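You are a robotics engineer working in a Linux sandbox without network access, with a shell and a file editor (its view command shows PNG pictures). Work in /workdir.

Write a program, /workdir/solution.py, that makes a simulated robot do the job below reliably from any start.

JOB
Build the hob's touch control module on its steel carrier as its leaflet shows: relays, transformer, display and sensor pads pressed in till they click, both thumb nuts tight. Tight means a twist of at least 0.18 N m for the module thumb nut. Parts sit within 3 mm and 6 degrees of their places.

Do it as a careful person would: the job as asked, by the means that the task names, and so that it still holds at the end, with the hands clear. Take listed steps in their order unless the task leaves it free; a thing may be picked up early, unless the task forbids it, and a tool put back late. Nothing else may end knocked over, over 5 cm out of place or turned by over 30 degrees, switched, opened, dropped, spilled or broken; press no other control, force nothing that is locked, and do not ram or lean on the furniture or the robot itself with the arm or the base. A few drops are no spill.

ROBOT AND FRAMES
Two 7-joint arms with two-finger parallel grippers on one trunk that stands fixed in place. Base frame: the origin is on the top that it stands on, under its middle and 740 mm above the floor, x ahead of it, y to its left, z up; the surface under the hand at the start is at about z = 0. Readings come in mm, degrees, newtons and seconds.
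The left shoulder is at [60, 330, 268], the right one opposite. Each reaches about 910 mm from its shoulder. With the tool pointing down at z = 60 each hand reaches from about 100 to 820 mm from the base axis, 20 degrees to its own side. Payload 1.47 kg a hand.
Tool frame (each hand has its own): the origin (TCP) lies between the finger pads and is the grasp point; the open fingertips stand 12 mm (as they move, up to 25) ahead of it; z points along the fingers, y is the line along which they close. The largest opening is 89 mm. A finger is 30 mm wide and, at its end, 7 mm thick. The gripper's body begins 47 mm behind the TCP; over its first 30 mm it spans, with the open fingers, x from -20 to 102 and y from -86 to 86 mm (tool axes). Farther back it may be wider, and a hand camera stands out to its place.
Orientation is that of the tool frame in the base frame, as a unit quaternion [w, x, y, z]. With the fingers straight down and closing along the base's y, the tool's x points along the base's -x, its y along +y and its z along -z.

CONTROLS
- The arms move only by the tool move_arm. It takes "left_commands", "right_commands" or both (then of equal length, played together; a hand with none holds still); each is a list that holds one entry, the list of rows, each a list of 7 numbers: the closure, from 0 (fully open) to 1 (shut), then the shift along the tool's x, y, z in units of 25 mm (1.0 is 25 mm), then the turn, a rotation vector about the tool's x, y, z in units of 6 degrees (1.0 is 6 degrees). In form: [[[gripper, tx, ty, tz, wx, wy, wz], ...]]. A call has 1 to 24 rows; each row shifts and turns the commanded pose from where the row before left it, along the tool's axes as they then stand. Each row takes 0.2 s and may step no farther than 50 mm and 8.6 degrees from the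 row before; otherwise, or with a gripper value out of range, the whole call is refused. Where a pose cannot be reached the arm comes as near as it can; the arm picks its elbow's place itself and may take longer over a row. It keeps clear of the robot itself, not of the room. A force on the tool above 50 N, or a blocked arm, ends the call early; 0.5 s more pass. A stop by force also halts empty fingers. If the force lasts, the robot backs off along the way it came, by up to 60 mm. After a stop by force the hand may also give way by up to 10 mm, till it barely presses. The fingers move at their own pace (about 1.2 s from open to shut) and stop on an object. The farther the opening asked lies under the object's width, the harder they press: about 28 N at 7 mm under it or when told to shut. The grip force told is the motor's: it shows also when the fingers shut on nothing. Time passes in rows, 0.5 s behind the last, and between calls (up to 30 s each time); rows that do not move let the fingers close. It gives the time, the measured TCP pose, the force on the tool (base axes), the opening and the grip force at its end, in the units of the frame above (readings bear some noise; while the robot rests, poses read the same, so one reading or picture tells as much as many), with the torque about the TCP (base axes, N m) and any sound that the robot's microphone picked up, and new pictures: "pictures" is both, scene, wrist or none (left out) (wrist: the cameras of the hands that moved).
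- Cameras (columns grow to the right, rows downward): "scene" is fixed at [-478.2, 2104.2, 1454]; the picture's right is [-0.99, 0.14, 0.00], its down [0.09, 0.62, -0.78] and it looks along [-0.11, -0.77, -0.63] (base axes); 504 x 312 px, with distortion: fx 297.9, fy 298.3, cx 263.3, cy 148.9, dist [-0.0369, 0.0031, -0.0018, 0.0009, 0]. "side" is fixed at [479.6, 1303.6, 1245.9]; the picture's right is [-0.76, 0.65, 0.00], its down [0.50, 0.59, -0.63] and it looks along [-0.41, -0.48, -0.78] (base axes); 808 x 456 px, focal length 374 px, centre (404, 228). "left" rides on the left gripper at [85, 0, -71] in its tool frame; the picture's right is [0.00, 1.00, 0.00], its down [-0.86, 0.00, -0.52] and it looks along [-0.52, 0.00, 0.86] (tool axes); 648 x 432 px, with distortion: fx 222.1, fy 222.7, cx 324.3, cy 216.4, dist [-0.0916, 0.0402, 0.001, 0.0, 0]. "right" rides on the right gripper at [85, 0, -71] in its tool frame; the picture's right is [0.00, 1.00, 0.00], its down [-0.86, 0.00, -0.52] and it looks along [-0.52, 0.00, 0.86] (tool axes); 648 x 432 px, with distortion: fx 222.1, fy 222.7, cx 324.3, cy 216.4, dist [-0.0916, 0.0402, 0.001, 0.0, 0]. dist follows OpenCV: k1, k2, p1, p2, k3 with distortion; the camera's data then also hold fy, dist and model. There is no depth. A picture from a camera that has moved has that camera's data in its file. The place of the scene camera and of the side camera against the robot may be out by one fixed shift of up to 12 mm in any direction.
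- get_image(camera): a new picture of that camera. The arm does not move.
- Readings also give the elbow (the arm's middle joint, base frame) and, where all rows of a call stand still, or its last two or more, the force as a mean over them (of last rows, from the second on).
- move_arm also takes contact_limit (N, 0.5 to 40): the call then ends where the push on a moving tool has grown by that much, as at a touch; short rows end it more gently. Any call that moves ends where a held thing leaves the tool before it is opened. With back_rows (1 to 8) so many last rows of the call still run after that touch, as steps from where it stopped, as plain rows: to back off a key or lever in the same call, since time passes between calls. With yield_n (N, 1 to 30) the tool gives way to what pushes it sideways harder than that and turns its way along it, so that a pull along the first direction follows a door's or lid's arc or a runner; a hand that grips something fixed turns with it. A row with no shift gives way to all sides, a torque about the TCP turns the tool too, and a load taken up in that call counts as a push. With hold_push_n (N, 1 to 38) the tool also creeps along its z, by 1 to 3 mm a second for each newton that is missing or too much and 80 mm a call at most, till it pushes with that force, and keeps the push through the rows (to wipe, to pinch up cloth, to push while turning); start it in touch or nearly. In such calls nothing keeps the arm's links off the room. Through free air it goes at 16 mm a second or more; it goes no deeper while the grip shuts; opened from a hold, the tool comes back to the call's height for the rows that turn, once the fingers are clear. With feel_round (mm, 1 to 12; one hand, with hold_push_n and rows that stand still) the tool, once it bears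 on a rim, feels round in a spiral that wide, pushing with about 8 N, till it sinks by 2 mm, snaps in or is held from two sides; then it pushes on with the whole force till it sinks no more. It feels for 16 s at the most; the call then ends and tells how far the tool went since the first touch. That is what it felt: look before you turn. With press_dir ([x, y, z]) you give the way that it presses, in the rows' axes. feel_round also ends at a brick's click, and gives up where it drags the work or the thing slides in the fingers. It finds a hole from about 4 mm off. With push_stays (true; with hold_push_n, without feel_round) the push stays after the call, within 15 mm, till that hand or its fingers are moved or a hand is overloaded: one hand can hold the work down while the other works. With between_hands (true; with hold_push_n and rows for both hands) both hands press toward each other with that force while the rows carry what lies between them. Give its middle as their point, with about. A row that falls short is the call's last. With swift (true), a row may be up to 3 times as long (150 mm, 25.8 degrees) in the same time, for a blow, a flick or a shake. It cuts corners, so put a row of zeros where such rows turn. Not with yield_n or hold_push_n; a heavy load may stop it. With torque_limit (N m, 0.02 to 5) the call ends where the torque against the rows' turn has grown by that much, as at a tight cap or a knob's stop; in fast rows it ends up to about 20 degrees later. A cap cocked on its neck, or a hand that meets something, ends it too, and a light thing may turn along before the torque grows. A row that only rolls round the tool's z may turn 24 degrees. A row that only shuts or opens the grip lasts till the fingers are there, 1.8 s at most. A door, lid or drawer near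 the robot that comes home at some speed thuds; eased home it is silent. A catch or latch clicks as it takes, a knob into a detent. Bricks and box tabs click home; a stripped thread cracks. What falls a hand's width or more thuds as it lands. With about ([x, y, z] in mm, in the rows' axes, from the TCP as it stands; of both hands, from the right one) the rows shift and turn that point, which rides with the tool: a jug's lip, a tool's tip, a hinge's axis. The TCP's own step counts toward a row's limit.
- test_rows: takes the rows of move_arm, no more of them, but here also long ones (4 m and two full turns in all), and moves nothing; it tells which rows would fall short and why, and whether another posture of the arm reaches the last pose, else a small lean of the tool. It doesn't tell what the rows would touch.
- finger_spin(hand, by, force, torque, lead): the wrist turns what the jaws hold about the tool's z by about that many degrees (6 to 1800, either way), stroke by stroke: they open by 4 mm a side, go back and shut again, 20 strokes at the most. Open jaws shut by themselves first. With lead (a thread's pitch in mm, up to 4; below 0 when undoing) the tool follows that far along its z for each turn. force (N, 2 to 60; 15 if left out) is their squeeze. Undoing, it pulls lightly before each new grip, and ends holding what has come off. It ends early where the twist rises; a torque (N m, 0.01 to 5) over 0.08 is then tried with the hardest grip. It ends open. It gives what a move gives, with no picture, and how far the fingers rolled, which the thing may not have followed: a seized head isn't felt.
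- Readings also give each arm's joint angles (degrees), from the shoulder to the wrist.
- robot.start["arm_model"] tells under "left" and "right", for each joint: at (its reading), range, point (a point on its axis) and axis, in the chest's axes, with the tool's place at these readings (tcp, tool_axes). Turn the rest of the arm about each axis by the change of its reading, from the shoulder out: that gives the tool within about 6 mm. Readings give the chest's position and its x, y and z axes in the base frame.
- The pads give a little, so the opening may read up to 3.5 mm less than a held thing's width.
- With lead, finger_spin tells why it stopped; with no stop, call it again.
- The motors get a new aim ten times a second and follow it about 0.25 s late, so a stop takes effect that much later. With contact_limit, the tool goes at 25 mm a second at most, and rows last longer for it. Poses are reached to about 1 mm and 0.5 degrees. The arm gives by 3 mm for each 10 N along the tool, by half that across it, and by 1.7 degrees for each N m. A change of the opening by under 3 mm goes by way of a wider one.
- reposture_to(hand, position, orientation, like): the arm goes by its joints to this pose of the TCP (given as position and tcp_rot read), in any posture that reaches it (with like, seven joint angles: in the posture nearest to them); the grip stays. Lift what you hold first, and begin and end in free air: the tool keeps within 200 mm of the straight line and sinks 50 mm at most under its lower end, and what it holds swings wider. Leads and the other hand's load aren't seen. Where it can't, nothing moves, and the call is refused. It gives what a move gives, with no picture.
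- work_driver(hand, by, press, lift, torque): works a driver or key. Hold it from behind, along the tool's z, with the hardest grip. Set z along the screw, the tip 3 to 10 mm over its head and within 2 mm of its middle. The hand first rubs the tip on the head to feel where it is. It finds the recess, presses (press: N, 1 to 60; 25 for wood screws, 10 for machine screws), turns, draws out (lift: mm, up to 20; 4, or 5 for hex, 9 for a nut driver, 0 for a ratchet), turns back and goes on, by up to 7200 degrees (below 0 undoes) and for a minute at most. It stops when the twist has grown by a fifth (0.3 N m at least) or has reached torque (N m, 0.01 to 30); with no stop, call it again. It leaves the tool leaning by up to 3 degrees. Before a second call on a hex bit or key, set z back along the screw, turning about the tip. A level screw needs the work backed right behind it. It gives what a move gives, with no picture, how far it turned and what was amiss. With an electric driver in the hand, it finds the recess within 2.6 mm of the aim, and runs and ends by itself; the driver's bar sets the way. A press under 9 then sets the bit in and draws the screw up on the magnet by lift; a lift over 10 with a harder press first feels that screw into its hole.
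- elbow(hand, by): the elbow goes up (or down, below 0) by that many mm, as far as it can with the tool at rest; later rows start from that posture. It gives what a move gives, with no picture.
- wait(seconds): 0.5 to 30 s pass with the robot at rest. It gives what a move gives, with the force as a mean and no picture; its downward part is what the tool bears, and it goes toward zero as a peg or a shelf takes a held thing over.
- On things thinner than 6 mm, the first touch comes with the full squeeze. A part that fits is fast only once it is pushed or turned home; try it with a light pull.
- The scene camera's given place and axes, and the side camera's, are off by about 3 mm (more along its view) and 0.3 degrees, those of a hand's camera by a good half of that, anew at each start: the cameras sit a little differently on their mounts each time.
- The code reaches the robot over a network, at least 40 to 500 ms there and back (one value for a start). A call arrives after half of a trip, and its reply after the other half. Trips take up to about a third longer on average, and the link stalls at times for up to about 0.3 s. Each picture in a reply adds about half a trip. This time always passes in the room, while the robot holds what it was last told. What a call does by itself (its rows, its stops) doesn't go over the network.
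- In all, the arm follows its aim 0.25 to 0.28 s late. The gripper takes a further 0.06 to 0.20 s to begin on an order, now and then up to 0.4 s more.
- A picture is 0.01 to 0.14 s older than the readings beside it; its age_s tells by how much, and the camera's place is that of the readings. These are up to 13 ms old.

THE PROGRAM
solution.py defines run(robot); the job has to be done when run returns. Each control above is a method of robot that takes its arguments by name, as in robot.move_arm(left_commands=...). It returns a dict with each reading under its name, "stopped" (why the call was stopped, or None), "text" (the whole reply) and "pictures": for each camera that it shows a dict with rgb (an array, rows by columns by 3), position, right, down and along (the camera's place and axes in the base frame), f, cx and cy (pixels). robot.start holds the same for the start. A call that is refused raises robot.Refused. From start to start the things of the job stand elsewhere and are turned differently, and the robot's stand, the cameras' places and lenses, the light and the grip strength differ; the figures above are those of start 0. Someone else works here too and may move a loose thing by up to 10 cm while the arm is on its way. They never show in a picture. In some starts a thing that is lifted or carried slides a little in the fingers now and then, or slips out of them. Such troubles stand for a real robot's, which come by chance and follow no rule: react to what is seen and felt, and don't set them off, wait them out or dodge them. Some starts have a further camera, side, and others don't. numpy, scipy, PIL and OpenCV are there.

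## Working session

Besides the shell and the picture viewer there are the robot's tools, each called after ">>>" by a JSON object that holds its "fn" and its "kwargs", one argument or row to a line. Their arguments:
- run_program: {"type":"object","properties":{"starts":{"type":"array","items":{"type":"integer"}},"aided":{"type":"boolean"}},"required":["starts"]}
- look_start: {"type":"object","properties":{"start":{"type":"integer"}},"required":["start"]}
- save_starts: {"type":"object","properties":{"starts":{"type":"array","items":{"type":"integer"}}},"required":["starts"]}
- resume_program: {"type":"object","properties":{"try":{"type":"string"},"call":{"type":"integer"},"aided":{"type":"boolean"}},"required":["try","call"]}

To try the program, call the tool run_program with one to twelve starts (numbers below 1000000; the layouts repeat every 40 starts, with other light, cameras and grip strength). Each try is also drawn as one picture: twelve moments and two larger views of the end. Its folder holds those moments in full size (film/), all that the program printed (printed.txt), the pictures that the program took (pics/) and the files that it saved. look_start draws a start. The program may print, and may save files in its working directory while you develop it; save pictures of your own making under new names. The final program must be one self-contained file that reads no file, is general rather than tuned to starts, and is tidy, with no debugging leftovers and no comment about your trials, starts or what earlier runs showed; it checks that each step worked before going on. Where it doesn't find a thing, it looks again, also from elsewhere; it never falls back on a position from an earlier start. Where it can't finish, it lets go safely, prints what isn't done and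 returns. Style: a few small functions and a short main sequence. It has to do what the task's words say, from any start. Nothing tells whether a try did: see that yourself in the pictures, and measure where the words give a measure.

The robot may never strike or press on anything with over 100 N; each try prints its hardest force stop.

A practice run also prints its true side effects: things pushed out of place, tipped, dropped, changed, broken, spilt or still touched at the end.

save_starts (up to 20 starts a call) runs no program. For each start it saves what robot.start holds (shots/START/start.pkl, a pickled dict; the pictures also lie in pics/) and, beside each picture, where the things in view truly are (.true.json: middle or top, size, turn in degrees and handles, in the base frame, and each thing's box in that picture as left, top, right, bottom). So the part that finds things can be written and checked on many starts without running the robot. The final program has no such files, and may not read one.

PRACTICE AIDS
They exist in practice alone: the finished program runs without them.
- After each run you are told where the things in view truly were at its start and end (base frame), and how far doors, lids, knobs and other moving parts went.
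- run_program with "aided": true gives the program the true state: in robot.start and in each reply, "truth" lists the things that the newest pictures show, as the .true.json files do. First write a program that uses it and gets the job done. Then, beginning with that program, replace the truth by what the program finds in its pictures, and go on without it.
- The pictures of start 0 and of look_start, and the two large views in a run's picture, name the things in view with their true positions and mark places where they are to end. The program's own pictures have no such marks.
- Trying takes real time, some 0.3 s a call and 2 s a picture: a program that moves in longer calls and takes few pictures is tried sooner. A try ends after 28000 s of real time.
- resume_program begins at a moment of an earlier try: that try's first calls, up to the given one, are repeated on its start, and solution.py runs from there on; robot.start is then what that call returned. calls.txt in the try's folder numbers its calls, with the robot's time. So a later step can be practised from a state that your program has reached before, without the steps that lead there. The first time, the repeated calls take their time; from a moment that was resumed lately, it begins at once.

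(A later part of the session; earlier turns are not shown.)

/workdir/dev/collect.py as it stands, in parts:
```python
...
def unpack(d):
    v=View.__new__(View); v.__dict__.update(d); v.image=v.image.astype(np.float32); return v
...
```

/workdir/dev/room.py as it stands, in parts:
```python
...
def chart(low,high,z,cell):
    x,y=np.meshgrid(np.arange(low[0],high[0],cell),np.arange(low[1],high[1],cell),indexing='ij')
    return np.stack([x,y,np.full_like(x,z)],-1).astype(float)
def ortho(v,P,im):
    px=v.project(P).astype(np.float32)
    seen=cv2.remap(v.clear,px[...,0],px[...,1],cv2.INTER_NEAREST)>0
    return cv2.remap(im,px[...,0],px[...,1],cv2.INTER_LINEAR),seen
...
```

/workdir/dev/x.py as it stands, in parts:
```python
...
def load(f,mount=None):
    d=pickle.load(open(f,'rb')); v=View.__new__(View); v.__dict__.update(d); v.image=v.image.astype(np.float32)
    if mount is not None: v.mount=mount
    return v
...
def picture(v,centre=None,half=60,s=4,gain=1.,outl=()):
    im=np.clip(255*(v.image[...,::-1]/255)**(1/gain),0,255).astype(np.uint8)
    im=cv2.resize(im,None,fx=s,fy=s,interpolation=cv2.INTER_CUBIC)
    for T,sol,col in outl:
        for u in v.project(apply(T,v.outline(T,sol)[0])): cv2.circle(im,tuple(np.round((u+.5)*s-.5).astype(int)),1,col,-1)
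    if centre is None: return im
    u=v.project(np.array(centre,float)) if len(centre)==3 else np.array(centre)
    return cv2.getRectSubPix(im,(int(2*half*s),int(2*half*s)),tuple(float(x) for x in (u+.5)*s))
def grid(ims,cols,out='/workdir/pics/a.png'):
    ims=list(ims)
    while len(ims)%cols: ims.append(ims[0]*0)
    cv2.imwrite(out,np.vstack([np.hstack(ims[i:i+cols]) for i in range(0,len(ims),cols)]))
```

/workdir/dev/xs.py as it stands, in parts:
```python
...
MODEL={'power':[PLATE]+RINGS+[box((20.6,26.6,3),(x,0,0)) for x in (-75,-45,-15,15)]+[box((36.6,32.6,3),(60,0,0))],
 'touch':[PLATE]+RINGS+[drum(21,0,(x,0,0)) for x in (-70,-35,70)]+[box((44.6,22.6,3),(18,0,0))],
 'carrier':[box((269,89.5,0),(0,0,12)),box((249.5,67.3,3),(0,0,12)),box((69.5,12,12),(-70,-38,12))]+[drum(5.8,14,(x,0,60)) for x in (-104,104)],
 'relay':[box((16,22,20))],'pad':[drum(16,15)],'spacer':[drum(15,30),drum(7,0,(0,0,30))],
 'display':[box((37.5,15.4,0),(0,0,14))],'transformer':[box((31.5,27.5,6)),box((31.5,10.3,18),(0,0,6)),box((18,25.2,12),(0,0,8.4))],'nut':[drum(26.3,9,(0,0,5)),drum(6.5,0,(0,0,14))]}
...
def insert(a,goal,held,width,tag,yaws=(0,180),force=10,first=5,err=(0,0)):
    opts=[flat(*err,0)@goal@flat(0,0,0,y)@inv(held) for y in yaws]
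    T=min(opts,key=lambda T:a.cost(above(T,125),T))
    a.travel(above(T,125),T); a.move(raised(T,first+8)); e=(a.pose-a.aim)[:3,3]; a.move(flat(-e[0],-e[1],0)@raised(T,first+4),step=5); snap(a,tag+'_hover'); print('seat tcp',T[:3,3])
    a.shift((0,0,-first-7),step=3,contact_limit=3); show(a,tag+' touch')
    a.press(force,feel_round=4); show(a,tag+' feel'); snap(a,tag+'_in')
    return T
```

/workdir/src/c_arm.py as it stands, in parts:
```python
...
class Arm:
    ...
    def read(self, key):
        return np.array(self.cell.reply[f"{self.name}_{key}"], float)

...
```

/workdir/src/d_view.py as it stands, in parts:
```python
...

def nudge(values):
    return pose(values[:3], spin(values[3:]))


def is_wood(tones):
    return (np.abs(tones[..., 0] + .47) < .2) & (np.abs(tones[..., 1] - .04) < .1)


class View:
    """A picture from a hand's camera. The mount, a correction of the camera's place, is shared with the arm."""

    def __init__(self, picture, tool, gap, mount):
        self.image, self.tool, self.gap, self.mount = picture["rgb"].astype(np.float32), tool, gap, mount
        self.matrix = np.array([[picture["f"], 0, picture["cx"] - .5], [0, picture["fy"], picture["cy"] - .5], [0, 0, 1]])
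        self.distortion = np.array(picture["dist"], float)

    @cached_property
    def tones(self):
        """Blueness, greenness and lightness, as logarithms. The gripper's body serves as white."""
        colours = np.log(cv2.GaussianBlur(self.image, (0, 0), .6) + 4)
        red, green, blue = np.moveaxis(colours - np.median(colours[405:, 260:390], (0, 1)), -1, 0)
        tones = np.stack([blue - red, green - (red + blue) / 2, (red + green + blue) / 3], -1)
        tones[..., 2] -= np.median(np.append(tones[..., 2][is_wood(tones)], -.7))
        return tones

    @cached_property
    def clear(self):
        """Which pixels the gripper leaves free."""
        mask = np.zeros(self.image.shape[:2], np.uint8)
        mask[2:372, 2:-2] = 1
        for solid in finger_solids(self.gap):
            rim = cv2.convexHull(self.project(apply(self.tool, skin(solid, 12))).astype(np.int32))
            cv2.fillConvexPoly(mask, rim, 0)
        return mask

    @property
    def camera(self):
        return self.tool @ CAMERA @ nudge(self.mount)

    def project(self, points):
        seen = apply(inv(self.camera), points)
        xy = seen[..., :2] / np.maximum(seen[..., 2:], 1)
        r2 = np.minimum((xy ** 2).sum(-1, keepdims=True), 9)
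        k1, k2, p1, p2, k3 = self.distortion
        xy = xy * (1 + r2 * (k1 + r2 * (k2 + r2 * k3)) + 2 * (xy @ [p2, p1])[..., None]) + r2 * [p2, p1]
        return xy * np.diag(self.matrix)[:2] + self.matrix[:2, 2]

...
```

>>> {"fn": "run_program", "kwargs": {
  "starts": [23,28,36],
  "aided": true
}}

```text
start 23: the program ran to its end; ended at 321 s after 171 calls; force stops 0; side effects: none; picture: runs/028_start23/film.png
truly, at the start (base frame, mm): module carrier middle [251.0, 108.0, 37.0], turned 3.0 degrees; brown power board middle [294.0, 455.0, 28.0], turned -84.0 degrees; green touch board middle [404.0, 465.0, 29.0], turned -84.0 degrees; white spacer middle [438.0, 63.0, 15.0], turned -155.0 degrees; white spacer middle [496.0, 20.0, 15.0], turned 170.0 degrees; blue relay middle [165.0, -182.0, 10.0], turned 39.0 degrees; blue relay middle [478.0, -120.0, 10.0], turned 126.0 degrees; blue relay middle [301.0, -81.0, 19.0], turned -138.0 degrees; blue relay middle [313.0, -210.0, 19.0], turned 81.0 degrees; small transformer middle [172.0, -234.0, 12.0], turned -78.0 degrees; digit display middle [456.0, -225.0, 13.0], turned 137.0 degrees; sensor pad middle [388.0, 249.0, 8.0], turned 79.0 degrees; sensor pad middle [420.0, 195.0, 8.0], turned -116.0 degrees; sensor pad middle [396.0, -309.0, 8.0], turned -65.0 degrees; module thumb nut middle [254.0, -352.0, 7.0], turned -81.0 degrees; module thumb nut middle [386.0, -21.0, 9.0], turned -1.0 degrees
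truly, at the end (base frame, mm): module carrier middle [251.0, 108.0, 37.0], turned 3.0 degrees; brown power board middle [294.0, 455.0, 28.0], turned -84.0 degrees; green touch board middle [404.0, 465.0, 29.0], turned -84.0 degrees; white spacer middle [438.0, 63.0, 15.0], turned -155.0 degrees; blue relay middle [165.0, -182.0, 10.0], turned 39.0 degrees; blue relay middle [478.0, -120.0, 10.0], turned 126.0 degrees; blue relay middle [301.0, -81.0, 19.0], turned -138.0 degrees; blue relay middle [313.0, -210.0, 19.0], turned 81.0 degrees; small transformer middle [172.0, -234.0, 12.0], turned -78.0 degrees; digit display middle [456.0, -225.0, 13.0], turned 137.0 degrees; sensor pad middle [388.0, 249.0, 8.0], turned 79.0 degrees; sensor pad middle [420.0, 195.0, 8.0], turned -116.0 degrees; module thumb nut middle [254.0, -352.0, 7.0], turned -81.0 degrees; module thumb nut middle [386.0, -21.0, 9.0], turned -1.0 degrees; ribbed kit board middle [354.0, 461.0, 12.0], turned -84.0 degrees; leaflet middle [625.0, 160.0, 133.0], turned -90.0 degrees
Room(wall=np.float64(-480.0), front=np.float64(528.0))
no survey view 140 -310.0
survey 9 44.3 65.50112581253052
circle [251. 108.  15.] left (60, 180, 300) 2.0
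circle [251. 108.  15.] right (0, 120, 240) 1.2
13 parts
circle [ 254. -351.   10.] left (0, 210, 240) 8.3
the left arm cannot get to [ 240. -351.  112.]
circle [ 397. -309.   10.] right (60, 180, 300) 1.7
circle [ 175. -236.   10.] left (0, 120, 240) 3.6
the left arm cannot get to [ 182. -248.  112.]
circle [ 459. -225.   10.] right (90, 210, 330) 1.8
circle [ 309. -209.   10.] right (30, 150, 270) 1.9
circle [ 167. -181.   10.] left (90, 210, 330) 1.9
circle [ 478. -117.   10.] right (0, 120, 240) 1.8
circle [301. -81.  10.] right (90, 210, 330) 1.1
circle [388. -25.  10.] right (0, 120, 240) 1.0
circle [499.  18.  10.] right (0, 120, 240) 3.2
circle [436.  62.  10.] right (0, 120, 240) 1.3
circle [420. 195.  10.] left (30, 150, 270) 1.2
circle [388. 253.  10.] left (60, 180, 300) 1.1
done 320.6 400.69427037239075 28.394544208

start 28: the program ran to its end; ended at 290 s after 157 calls; force stops 0; side effects: none; picture: runs/028_start28/film.png
truly, at the start (base frame, mm): module carrier middle [225.0, 93.0, 37.0], turned -165.0 degrees; brown power board middle [283.0, 372.0, 28.0], turned -101.0 degrees; green touch board middle [391.0, 351.0, 29.0], turned -101.0 degrees; white spacer middle [429.0, 162.0, 15.0], turned 156.0 degrees; white spacer middle [184.0, -199.0, 15.0], turned -40.0 degrees; blue relay middle [497.0, -176.0, 10.0], turned 134.0 degrees; blue relay middle [252.0, -431.0, 10.0], turned -14.0 degrees; blue relay middle [414.0, -35.0, 10.0], turned -27.0 degrees; blue relay middle [281.0, -208.0, 19.0], turned 30.0 degrees; small transformer middle [309.0, -100.0, 12.0], turned 46.0 degrees; digit display middle [397.0, -458.0, 7.0], turned -55.0 degrees; sensor pad middle [464.0, -312.0, 8.0], turned -82.0 degrees;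 sensor pad middle [247.0, -117.0, 8.0], turned 172.0 degrees; sensor pad middle [428.0, -157.0, 17.0], turned 13.0 degrees; module thumb nut middle [156.0, -393.0, 7.0], turned -49.0 degrees; module thumb nut middle [187.0, -268.0, 7.0], turned 58.0 degrees
truly, at the end (base frame, mm): module carrier middle [225.0, 93.0, 37.0], turned -165.0 degrees; brown power board middle [283.0, 372.0, 28.0], turned -101.0 degrees; green touch board middle [391.0, 351.0, 29.0], turned -101.0 degrees; white spacer middle [429.0, 162.0, 15.0], turned 156.0 degrees; white spacer middle [184.0, -199.0, 15.0], turned -40.0 degrees; blue relay middle [497.0, -176.0, 10.0], turned 134.0 degrees; blue relay middle [252.0, -431.0, 10.0], turned -14.0 degrees; blue relay middle [414.0, -35.0, 10.0], turned -27.0 degrees; blue relay middle [281.0, -208.0, 19.0], turned 30.0 degrees; small transformer middle [309.0, -100.0, 12.0], turned 46.0 degrees; digit display middle [397.0, -458.0, 7.0], turned -55.0 degrees; sensor pad middle [464.0, -312.0, 8.0], turned -82.0 degrees; sensor pad middle [428.0, -157.0, 17.0], turned 13.0 degrees; module thumb nut middle [156.0, -393.0, 7.0], turned -49.0 degrees; module thumb nut middle [187.0, -268.0, 7.0], turned 58.0 degrees; leaflet middle [625.0, 60.0, 133.0], turned -90.0 degrees
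Room(wall=np.float64(-588.0), front=np.float64(531.0))
survey 10 50.7 71.57298469543457
circle [225.  93.  15.] left (60, 180, 300) 2.0
circle [225.  93.  15.] right (0, 120, 240) 1.1
13 parts
circle [ 395. -458.   10.] right (30, 150, 270) 1.6
circle [ 255. -433.   10.] right (60, 180, 300) 4.1
circle [ 156. -390.   10.] left (0, 30, 60) inf
circle [ 461. -313.   10.] right (0, 120, 240) 1.7
circle [ 189. -269.   10.] left (60, 180, 300) 4.1
the left arm cannot get to [ 182. -256.  112.]
the left arm cannot get to [ 182. -281.  112.]
circle [ 283. -209.   10.] right (30, 150, 270) 2.7
circle [ 186. -197.   10.] left (90, 210, 330) 1.9
circle [ 500. -173.   10.] right (0, 120, 240) 3.2
circle [ 427. -159.   10.] right (90, 210, 330) 0.8
circle [ 247. -114.   10.] right (60, 180, 300) 1.7
circle [308. -99.  10.] right (90, 210, 330) 1.0
circle [414. -31.  10.] right (0, 120, 240) 1.0
circle [430. 165.  10.] left (30, 150, 270) 1.2
done 290.1 368.80175399780273 24.63285716

start 36: the program ran to its end; ended at 325 s after 155 calls; force stops 0; side effects: none; picture: runs/028_start36/film.png
truly, at the start (base frame, mm): module carrier middle [282.0, 125.0, 37.0], turned 4.0 degrees; brown power board middle [321.0, 473.0, 28.0], turned -84.0 degrees; green touch board middle [430.0, 485.0, 29.0], turned -84.0 degrees; white spacer middle [341.0, 218.0, 15.0], turned -145.0 degrees; white spacer middle [225.0, -26.0, 15.0], turned -93.0 degrees; blue relay middle [444.0, -12.0, 8.0], turned 168.0 degrees; blue relay middle [204.0, -110.0, 8.0], turned 114.0 degrees; blue relay middle [272.0, -274.0, 19.0], turned 21.0 degrees; blue relay middle [80.0, 88.0, 10.0], turned 62.0 degrees; small transformer middle [306.0, -336.0, 12.0], turned 22.0 degrees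; digit display middle [471.0, -248.0, 9.0], turned 101.0 degrees; sensor pad middle [372.0, -116.0, 17.0], turned -79.0 degrees; sensor pad middle [140.0, -157.0, 8.0], turned 134.0 degrees; sensor pad middle [307.0, -301.0, 8.0], turned 169.0 degrees; module thumb nut middle [69.0, -253.0, 7.0], turned 101.0 degrees; module thumb nut middle [356.0, -3.0, 7.0], turned -19.0 degrees
truly, at the end (base frame, mm): module carrier middle [282.0, 125.0, 37.0], turned 4.0 degrees; brown power board middle [321.0, 473.0, 28.0], turned -84.0 degrees; green touch board middle [430.0, 485.0, 29.0], turned -84.0 degrees; white spacer middle [341.0, 218.0, 15.0], turned -145.0 degrees; white spacer middle [225.0, -26.0, 15.0], turned -93.0 degrees; blue relay middle [444.0, -12.0, 8.0], turned 168.0 degrees; blue relay middle [204.0, -110.0, 8.0], turned 114.0 degrees; blue relay middle [272.0, -274.0, 19.0], turned 21.0 degrees; blue relay middle [80.0, 88.0, 10.0], turned 62.0 degrees; small transformer middle [306.0, -336.0, 12.0], turned 22.0 degrees; digit display middle [471.0, -248.0, 9.0], turned 101.0 degrees; sensor pad middle [372.0, -116.0, 17.0], turned -79.0 degrees; sensor pad middle [140.0, -157.0, 8.0], turned 134.0 degrees; sensor pad middle [307.0, -301.0, 8.0], turned 169.0 degrees; module thumb nut middle [69.0, -253.0, 7.0], turned 101.0 degrees; module thumb nut middle [356.0, -3.0, 7.0], turned -19.0 degrees
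Room(wall=np.float64(-483.0), front=np.float64(528.0))
the right arm cannot get to [ 141. -312.  215.]
survey 9 64.9 84.17430853843689
circle [282. 125.  15.] left (60, 180, 300) 1.9
circle [282. 125.  15.] right (0, 120, 240) 1.3
13 parts
circle [ 308. -332.   10.] right (0, 120, 240) 3.7
circle [ 306. -300.   10.] right (0, 120, 240) 2.5
circle [ 273. -273.   10.] right (30, 150, 270) 3.5
circle [  69. -254.   10.] left (0, 30, 60) inf
circle [ 469. -246.   10.] right (0, 120, 240) 1.9
circle [ 140. -156.   10.] left (0, 120, 240) 2.1
circle [ 373. -113.   10.] right (90, 210, 330) 1.2
circle [ 203. -106.   10.] right (60, 180, 300) 2.5
circle [225. -24.  10.] right (0, 120, 240) 1.0
circle [444. -17.  10.] right (0, 120, 240) 1.2
circle [356.  -5.  10.] right (0, 120, 240) 0.9
circle [81. 87. 10.] right (90, 210, 330) 4.3
circle [341. 221.  10.] left (90, 210, 330) 1.9
done 324.4 387.4128370285034 23.186738738
```

```bash
cd /workdir; ls runs | tail -3; for d in $(ls -d runs/* | tail -3); do grep -v circle $d/printed.txt | cut -c1-200; done
```

```text
028_start23
028_start28
028_start36
Room(wall=np.float64(-480.0), front=np.float64(528.0))
no survey view 140 -310.0
survey 9 44.3 65.50112581253052
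13 parts
the left arm cannot get to [ 240. -351.  112.]
the left arm cannot get to [ 182. -248.  112.]
done 320.6 400.69427037239075 28.394544208
Room(wall=np.float64(-588.0), front=np.float64(531.0))
survey 10 50.7 71.57298469543457
13 parts
the left arm cannot get to [ 182. -256.  112.]
the left arm cannot get to [ 182. -281.  112.]
done 290.1 368.80175399780273 24.63285716
Room(wall=np.float64(-483.0), front=np.float64(528.0))
the right arm cannot get to [ 141. -312.  215.]
survey 9 64.9 84.17430853843689
13 parts
done 324.4 387.4128370285034 23.186738738
```

```bash
cd /workdir; cat > /tmp/v.py <<'E'
import sys; sys.path.insert(0,'/workdir/dev')
from collect import *
ims=[]
for s in (23,28,36):
    d=pickle.load(open(f'runs/028_start{s}/data.pk','rb'))
    for t,vs in d['parts']:
        if t['tilt']>5 and len(vs)==3:
            print(s,t['name'],t['centre'],t['yaw'],t['tilt'])
            for v in vs: ims.append(picture(unpack(v),t['centre'],26,5,1.5))
grid(ims,6)
E
python /tmp/v.py
```

```text
23 sensor pad [396.0, -309.0, 8.0] -65.0 180
23 digit display [456.0, -225.0, 13.0] 137.0 18
23 module thumb nut [386.0, -21.0, 9.0] -1.0 41
28 sensor pad [464.0, -312.0, 8.0] -82.0 90
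28 sensor pad [247.0, -117.0, 8.0] 172.0 93
36 sensor pad [307.0, -301.0, 8.0] 169.0 90
36 digit display [471.0, -248.0, 9.0] 101.0 90
36 blue relay [204.0, -110.0, 8.0] 114.0 90
36 blue relay [444.0, -12.0, 8.0] 168.0 90
```

View /workdir/pics/a.png

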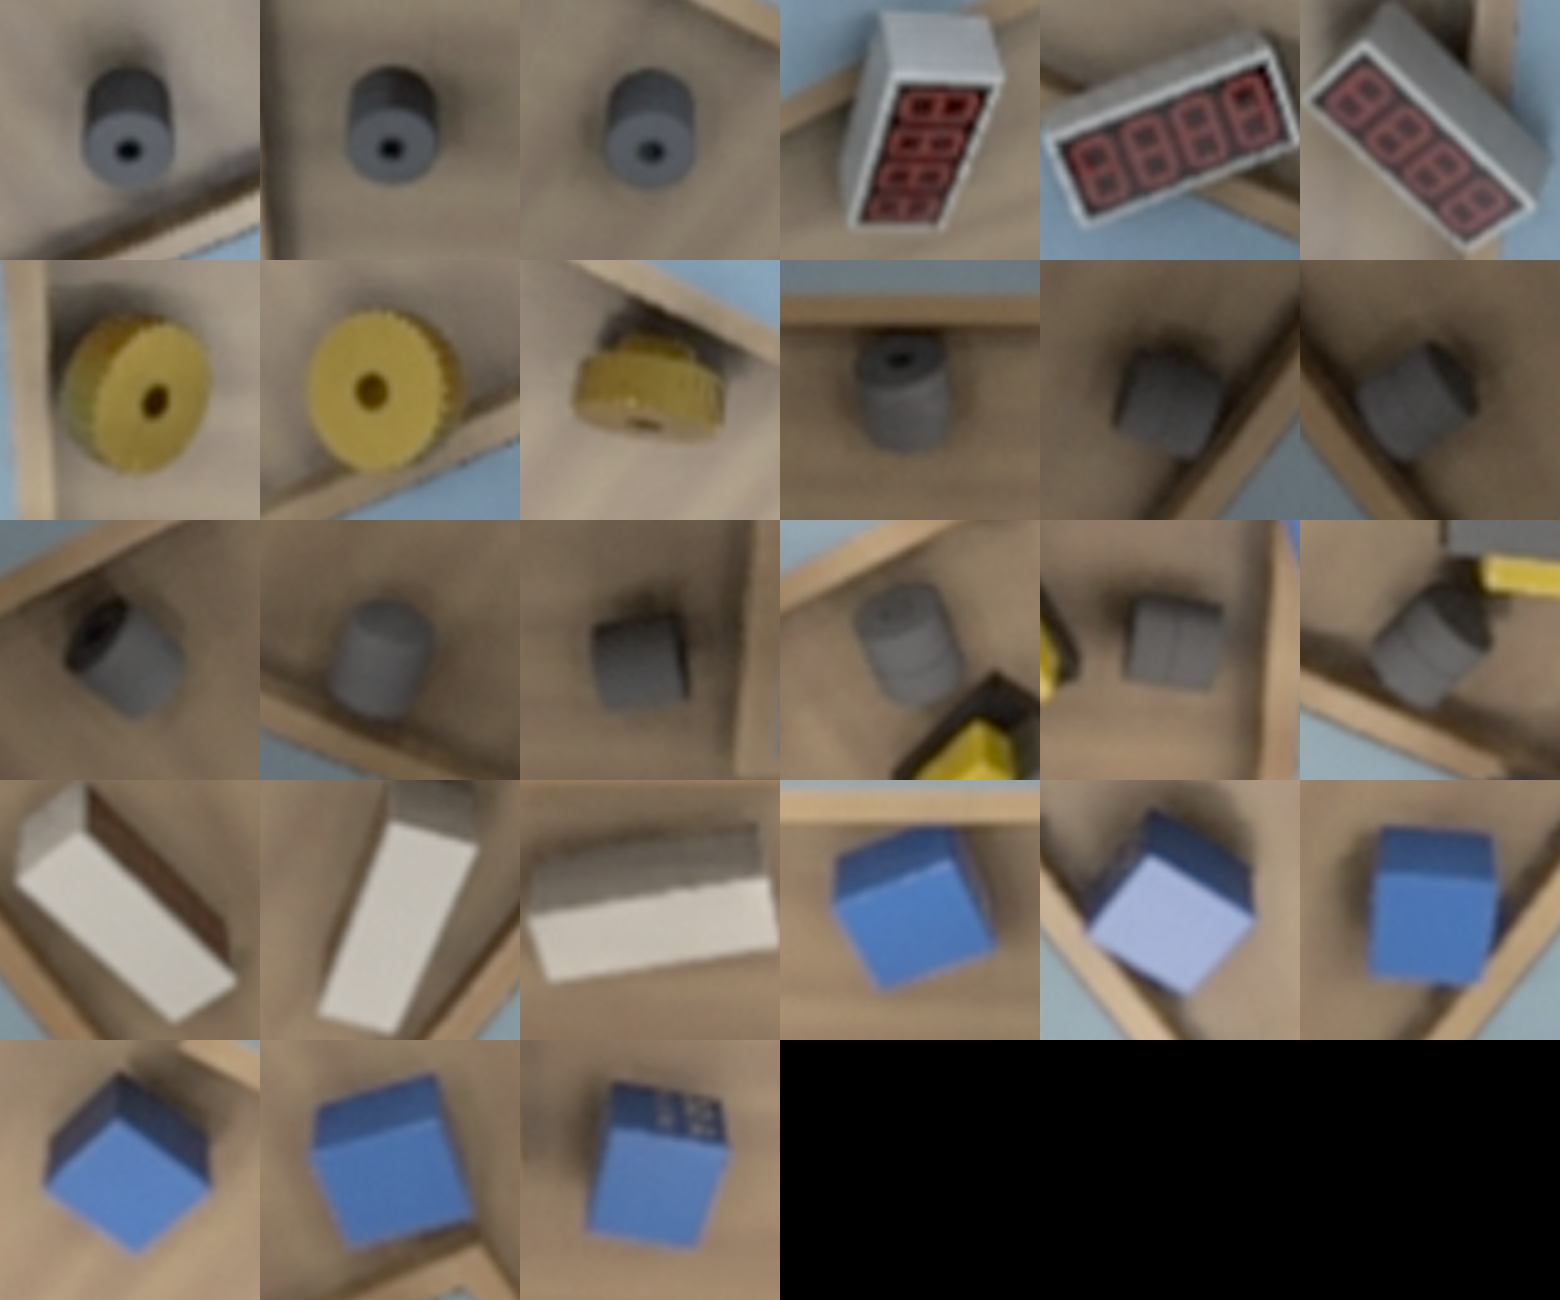

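```bash
cd /workdir; cat > /tmp/v.py <<'E'
import sys; sys.path.insert(0,'/workdir/dev')
from collect import *
ims=[]
for s,k in ((23,5),(28,6),(36,6)):
    d=pickle.load(open(f'runs/028_start{s}/data.pk','rb'))
    v=unpack(d['survey'][k]); t=v.tones
    ims.append((v.image[...,::-1]*(.5+.5*v.clear[...,None])).astype(np.uint8))
    ims.append(cv2.applyColorMap(np.clip((t[...,0]+1.3)/2.6*255,0,255).astype(np.uint8),cv2.COLORMAP_TURBO))
    ims.append(cv2.applyColorMap(np.clip((t[...,1]+.4)/.8*255,0,255).astype(np.uint8),cv2.COLORMAP_TURBO))
grid(ims,3)
E
python /tmp/v.py
```

```text
(no output)
```

View /workdir/pics/a.png

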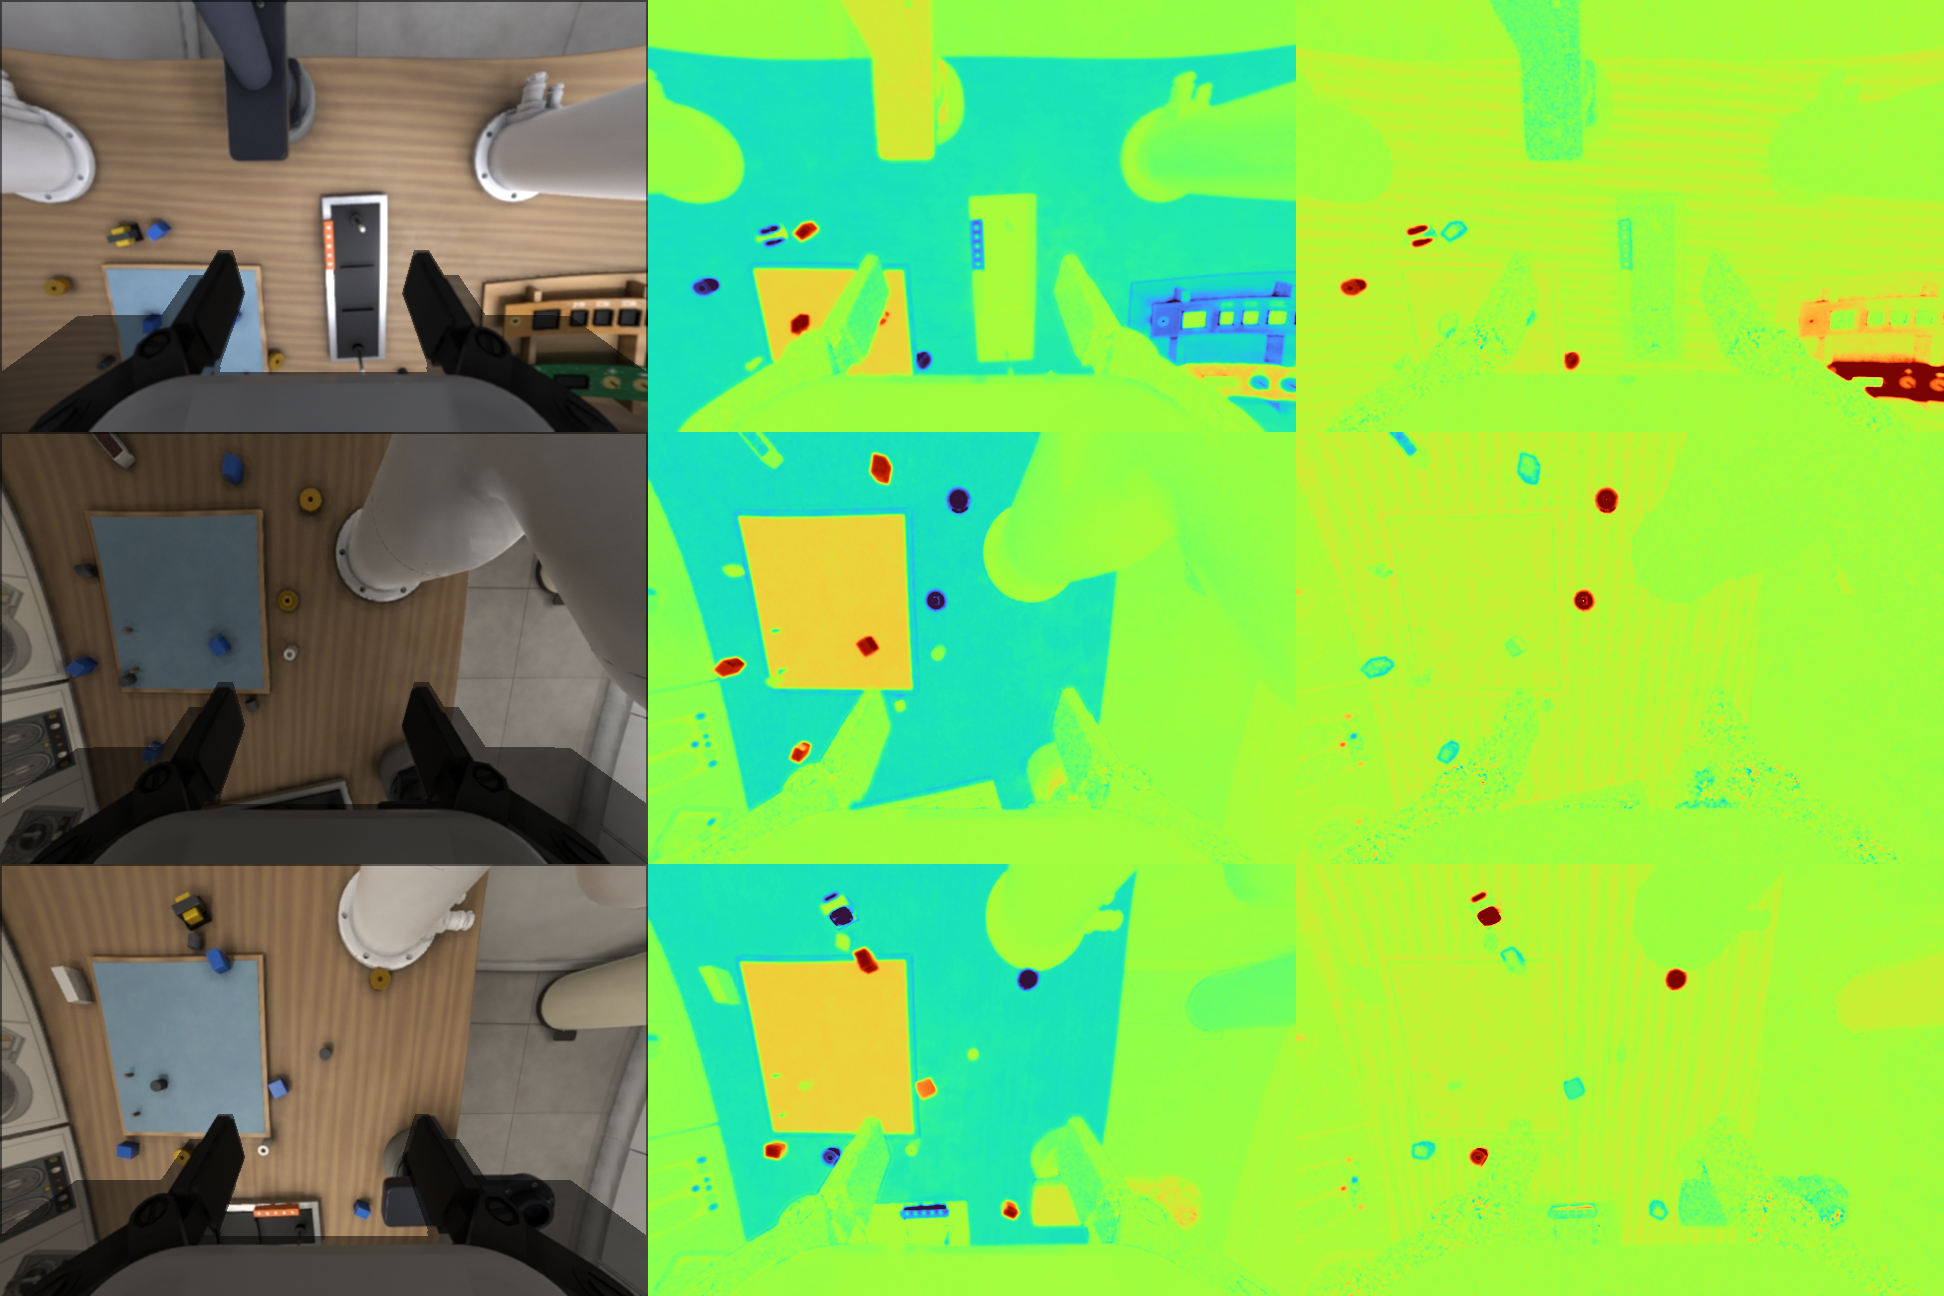

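```bash
cd /workdir; cat > /tmp/s.py <<'E'
import sys; sys.path.insert(0,'/workdir/dev')
from collect import *
from xs import MODEL
# tone statistics per kind (centre pixels), close views
import collections
S=collections.defaultdict(list)
for s in (23,28,36):
    d=pickle.load(open(f'runs/028_start{s}/data.pk','rb'))
    for t,vs in d['parts']:
        for v in vs:
            v=unpack(v); u=np.round(v.project(np.array(t['centre']))).astype(int)
            w=v.tones[u[1]-5:u[1]+6,u[0]-5:u[0]+6].reshape(-1,3)
            S[t['name']].append(np.median(w,0))
            tt=v.tones[v.clear>0]; S['wood'].append(np.median(tt[is_wood(tt)],0)); m=tt[(tt[:,0]>.18)&(tt[:,0]<.5)]
            if len(m)>3000: S['mat'].append(np.median(m,0))
for k,l in S.items(): print(k,len(l),*np.percentile(l,[0,10,50,90,100],axis=0).T)
# pole foot and column
d=pickle.load(open(f'runs/028_start23/data.pk','rb')); ims=[]
for z in (0,100):
  for k in (1,2,5,6):
    v=unpack(d['survey'][k]); P=chart((-120,-120),(120,120),z,.7); im,seen=ortho(v,P,v.image); im=(im[...,::-1]).astype(np.uint8).copy()
    for q in range(-100,101,50):
        i=int((q+120)/.7); im[i,::4]=(0,0,255); im[::4,i]=(0,0,255)
    ims.append(im); print(v.camera[:3,3])
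grid(ims,4)
E
python /tmp/s.py
```

```text
module thumb nut 9 [-1.37 -1.36 -1.28 -1.18 -1.11] [0.35 0.38 0.4  0.41 0.41] [-0.74 -0.5  -0.23 -0.07  0.03]
wood 107 [-0.48 -0.45 -0.38 -0.32 -0.28] [0.01 0.02 0.03 0.04 0.04] [-0.01 -0.    0.    0.    0.01]
mat 102 [0.23 0.31 0.36 0.41 0.47] [-0.05  0.03  0.04  0.04  0.58] [-1.22 -0.    0.22  0.36  0.49]
sensor pad 27 [0.01 0.04 0.08 0.16 0.22] [-0.04 -0.02 -0.01 -0.01  0.01] [-0.84 -0.68 -0.42 -0.33 -0.3 ]
small transformer 8 [-1.64 -1.33 -0.93  0.11  0.13] [-0.    0.    0.32  0.52  0.64] [-0.45 -0.41 -0.22 -0.04 -0.01]
digit display 9 [-1.   -0.61 -0.16  0.03  0.06] [-0.39 -0.29 -0.11  0.01  0.01] [-1.13 -0.83 -0.18  0.67  0.73]
blue relay 36 [0.53 0.85 1.16 1.36 1.49] [-0.1  -0.09 -0.05 -0.    0.05] [-0.75 -0.29 -0.12  0.13  0.4 ]
white spacer 18 [-0.16 -0.12 -0.08 -0.03 -0.01] [0.   0.01 0.02 0.02 0.03] [-0.33 -0.24  0.04  0.55  0.58]
[140.03 375.69 310.88]
[ 85.24 244.7  310.52]
[ 85.03  60.51 310.62]
[ 140.39 -180.08  311.18]
[140.03 375.69 310.88]
[ 85.24 244.7  310.52]
[ 85.03  60.51 310.62]
[ 140.39 -180.08  311.18]
```

View /workdir/pics/a.png

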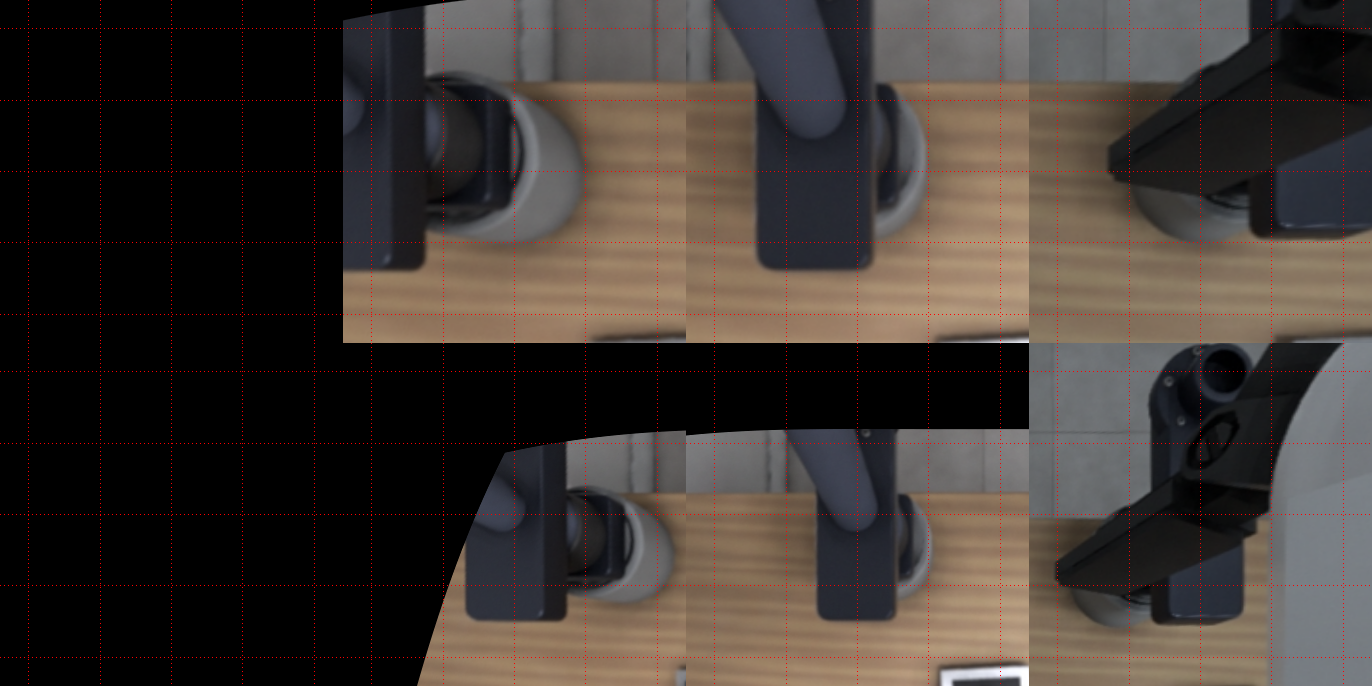

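```bash
cd /workdir
python - <<'E'
s=open('src/d_view.py').read()
a=s.index('    @cached_property\n    def tones'); b=s.index('    @cached_property\n    def clear')
s=s[:a]+'''    @cached_property
    def tones(self):
        """How much bluer, greener and lighter than the table's wood each pixel is, as logarithms."""
        colours = np.log(cv2.GaussianBlur(self.image, (0, 0), .6) + 4)
        white = np.median(colours[405:, 260:390], (0, 1))
        red, green, blue = np.moveaxis(colours - white, -1, 0)
        tones = np.stack([blue - red, green - (red + blue) / 2, (red + green + blue) / 3], -1)
        wood = tones[(np.abs(tones - WOOD) < (.22, .08, 1.2)).all(-1)]
        return tones - np.median(np.vstack([wood, [WOOD] * 500]), 0).astype(np.float32)

    @cached_property
    def foreground(self):
        """What is neither wood nor mat."""
        wood, mat = (opened(test(*np.moveaxis(self.tones, -1, 0)), 3) for test in (is_wood, is_mat))
        return opened(~wood & ~mat, 4)

'''+s[b:]
a=s.index('def is_wood'); b=s.index('class View')
s=s[:a]+'''def opened(mask, size):
    kernel = np.ones((size, size), np.uint8)
    return cv2.dilate(cv2.erode(mask.astype(np.uint8), kernel), kernel, anchor=((size - 1) // 2,) * 2) > 0


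def is_wood(blue, green, light):
    return (-.4 < blue) & (blue < .17) & (np.abs(green) < .12)


def is_mat(blue, green, light):
    return (.62 < blue) & (blue < .92) & (np.abs(green) < .06)


'''+s[b:]
s=s.replace('''def nudge(values)''','''WOOD = (-.42, .03, -.7)


def nudge(values)''')
open('src/d_view.py','w').write(s)
E
cat > /tmp/v.py <<'E'
import sys; sys.path.insert(0,'/workdir/dev')
from collect import *
ims=[]
for s in (23,28,36):
    d=pickle.load(open(f'runs/028_start{s}/data.pk','rb'))
    for t,vs in d['parts']:
        if t['tilt']>5 or 'spacer' in t['name'] or 'trans' in t['name'] or t['centre'][2]>16:
          for v in vs[:2]:
            v=unpack(v); f=v.foreground; im=picture(v,None,0,4,1.5)
            cs,_=cv2.findContours(cv2.resize(f.astype(np.uint8),None,fx=4,fy=4,interpolation=cv2.INTER_NEAREST),cv2.RETR_LIST,cv2.CHAIN_APPROX_NONE)
            cv2.drawContours(im,cs,-1,(0,255,0),1); u=v.project(np.array(t['centre']))
            ims.append(cv2.getRectSubPix(im,(220,220),tuple(float(x) for x in (u+.5)*4)))
grid(ims,8)
E
python /tmp/v.py
```

```text
(no output)
```

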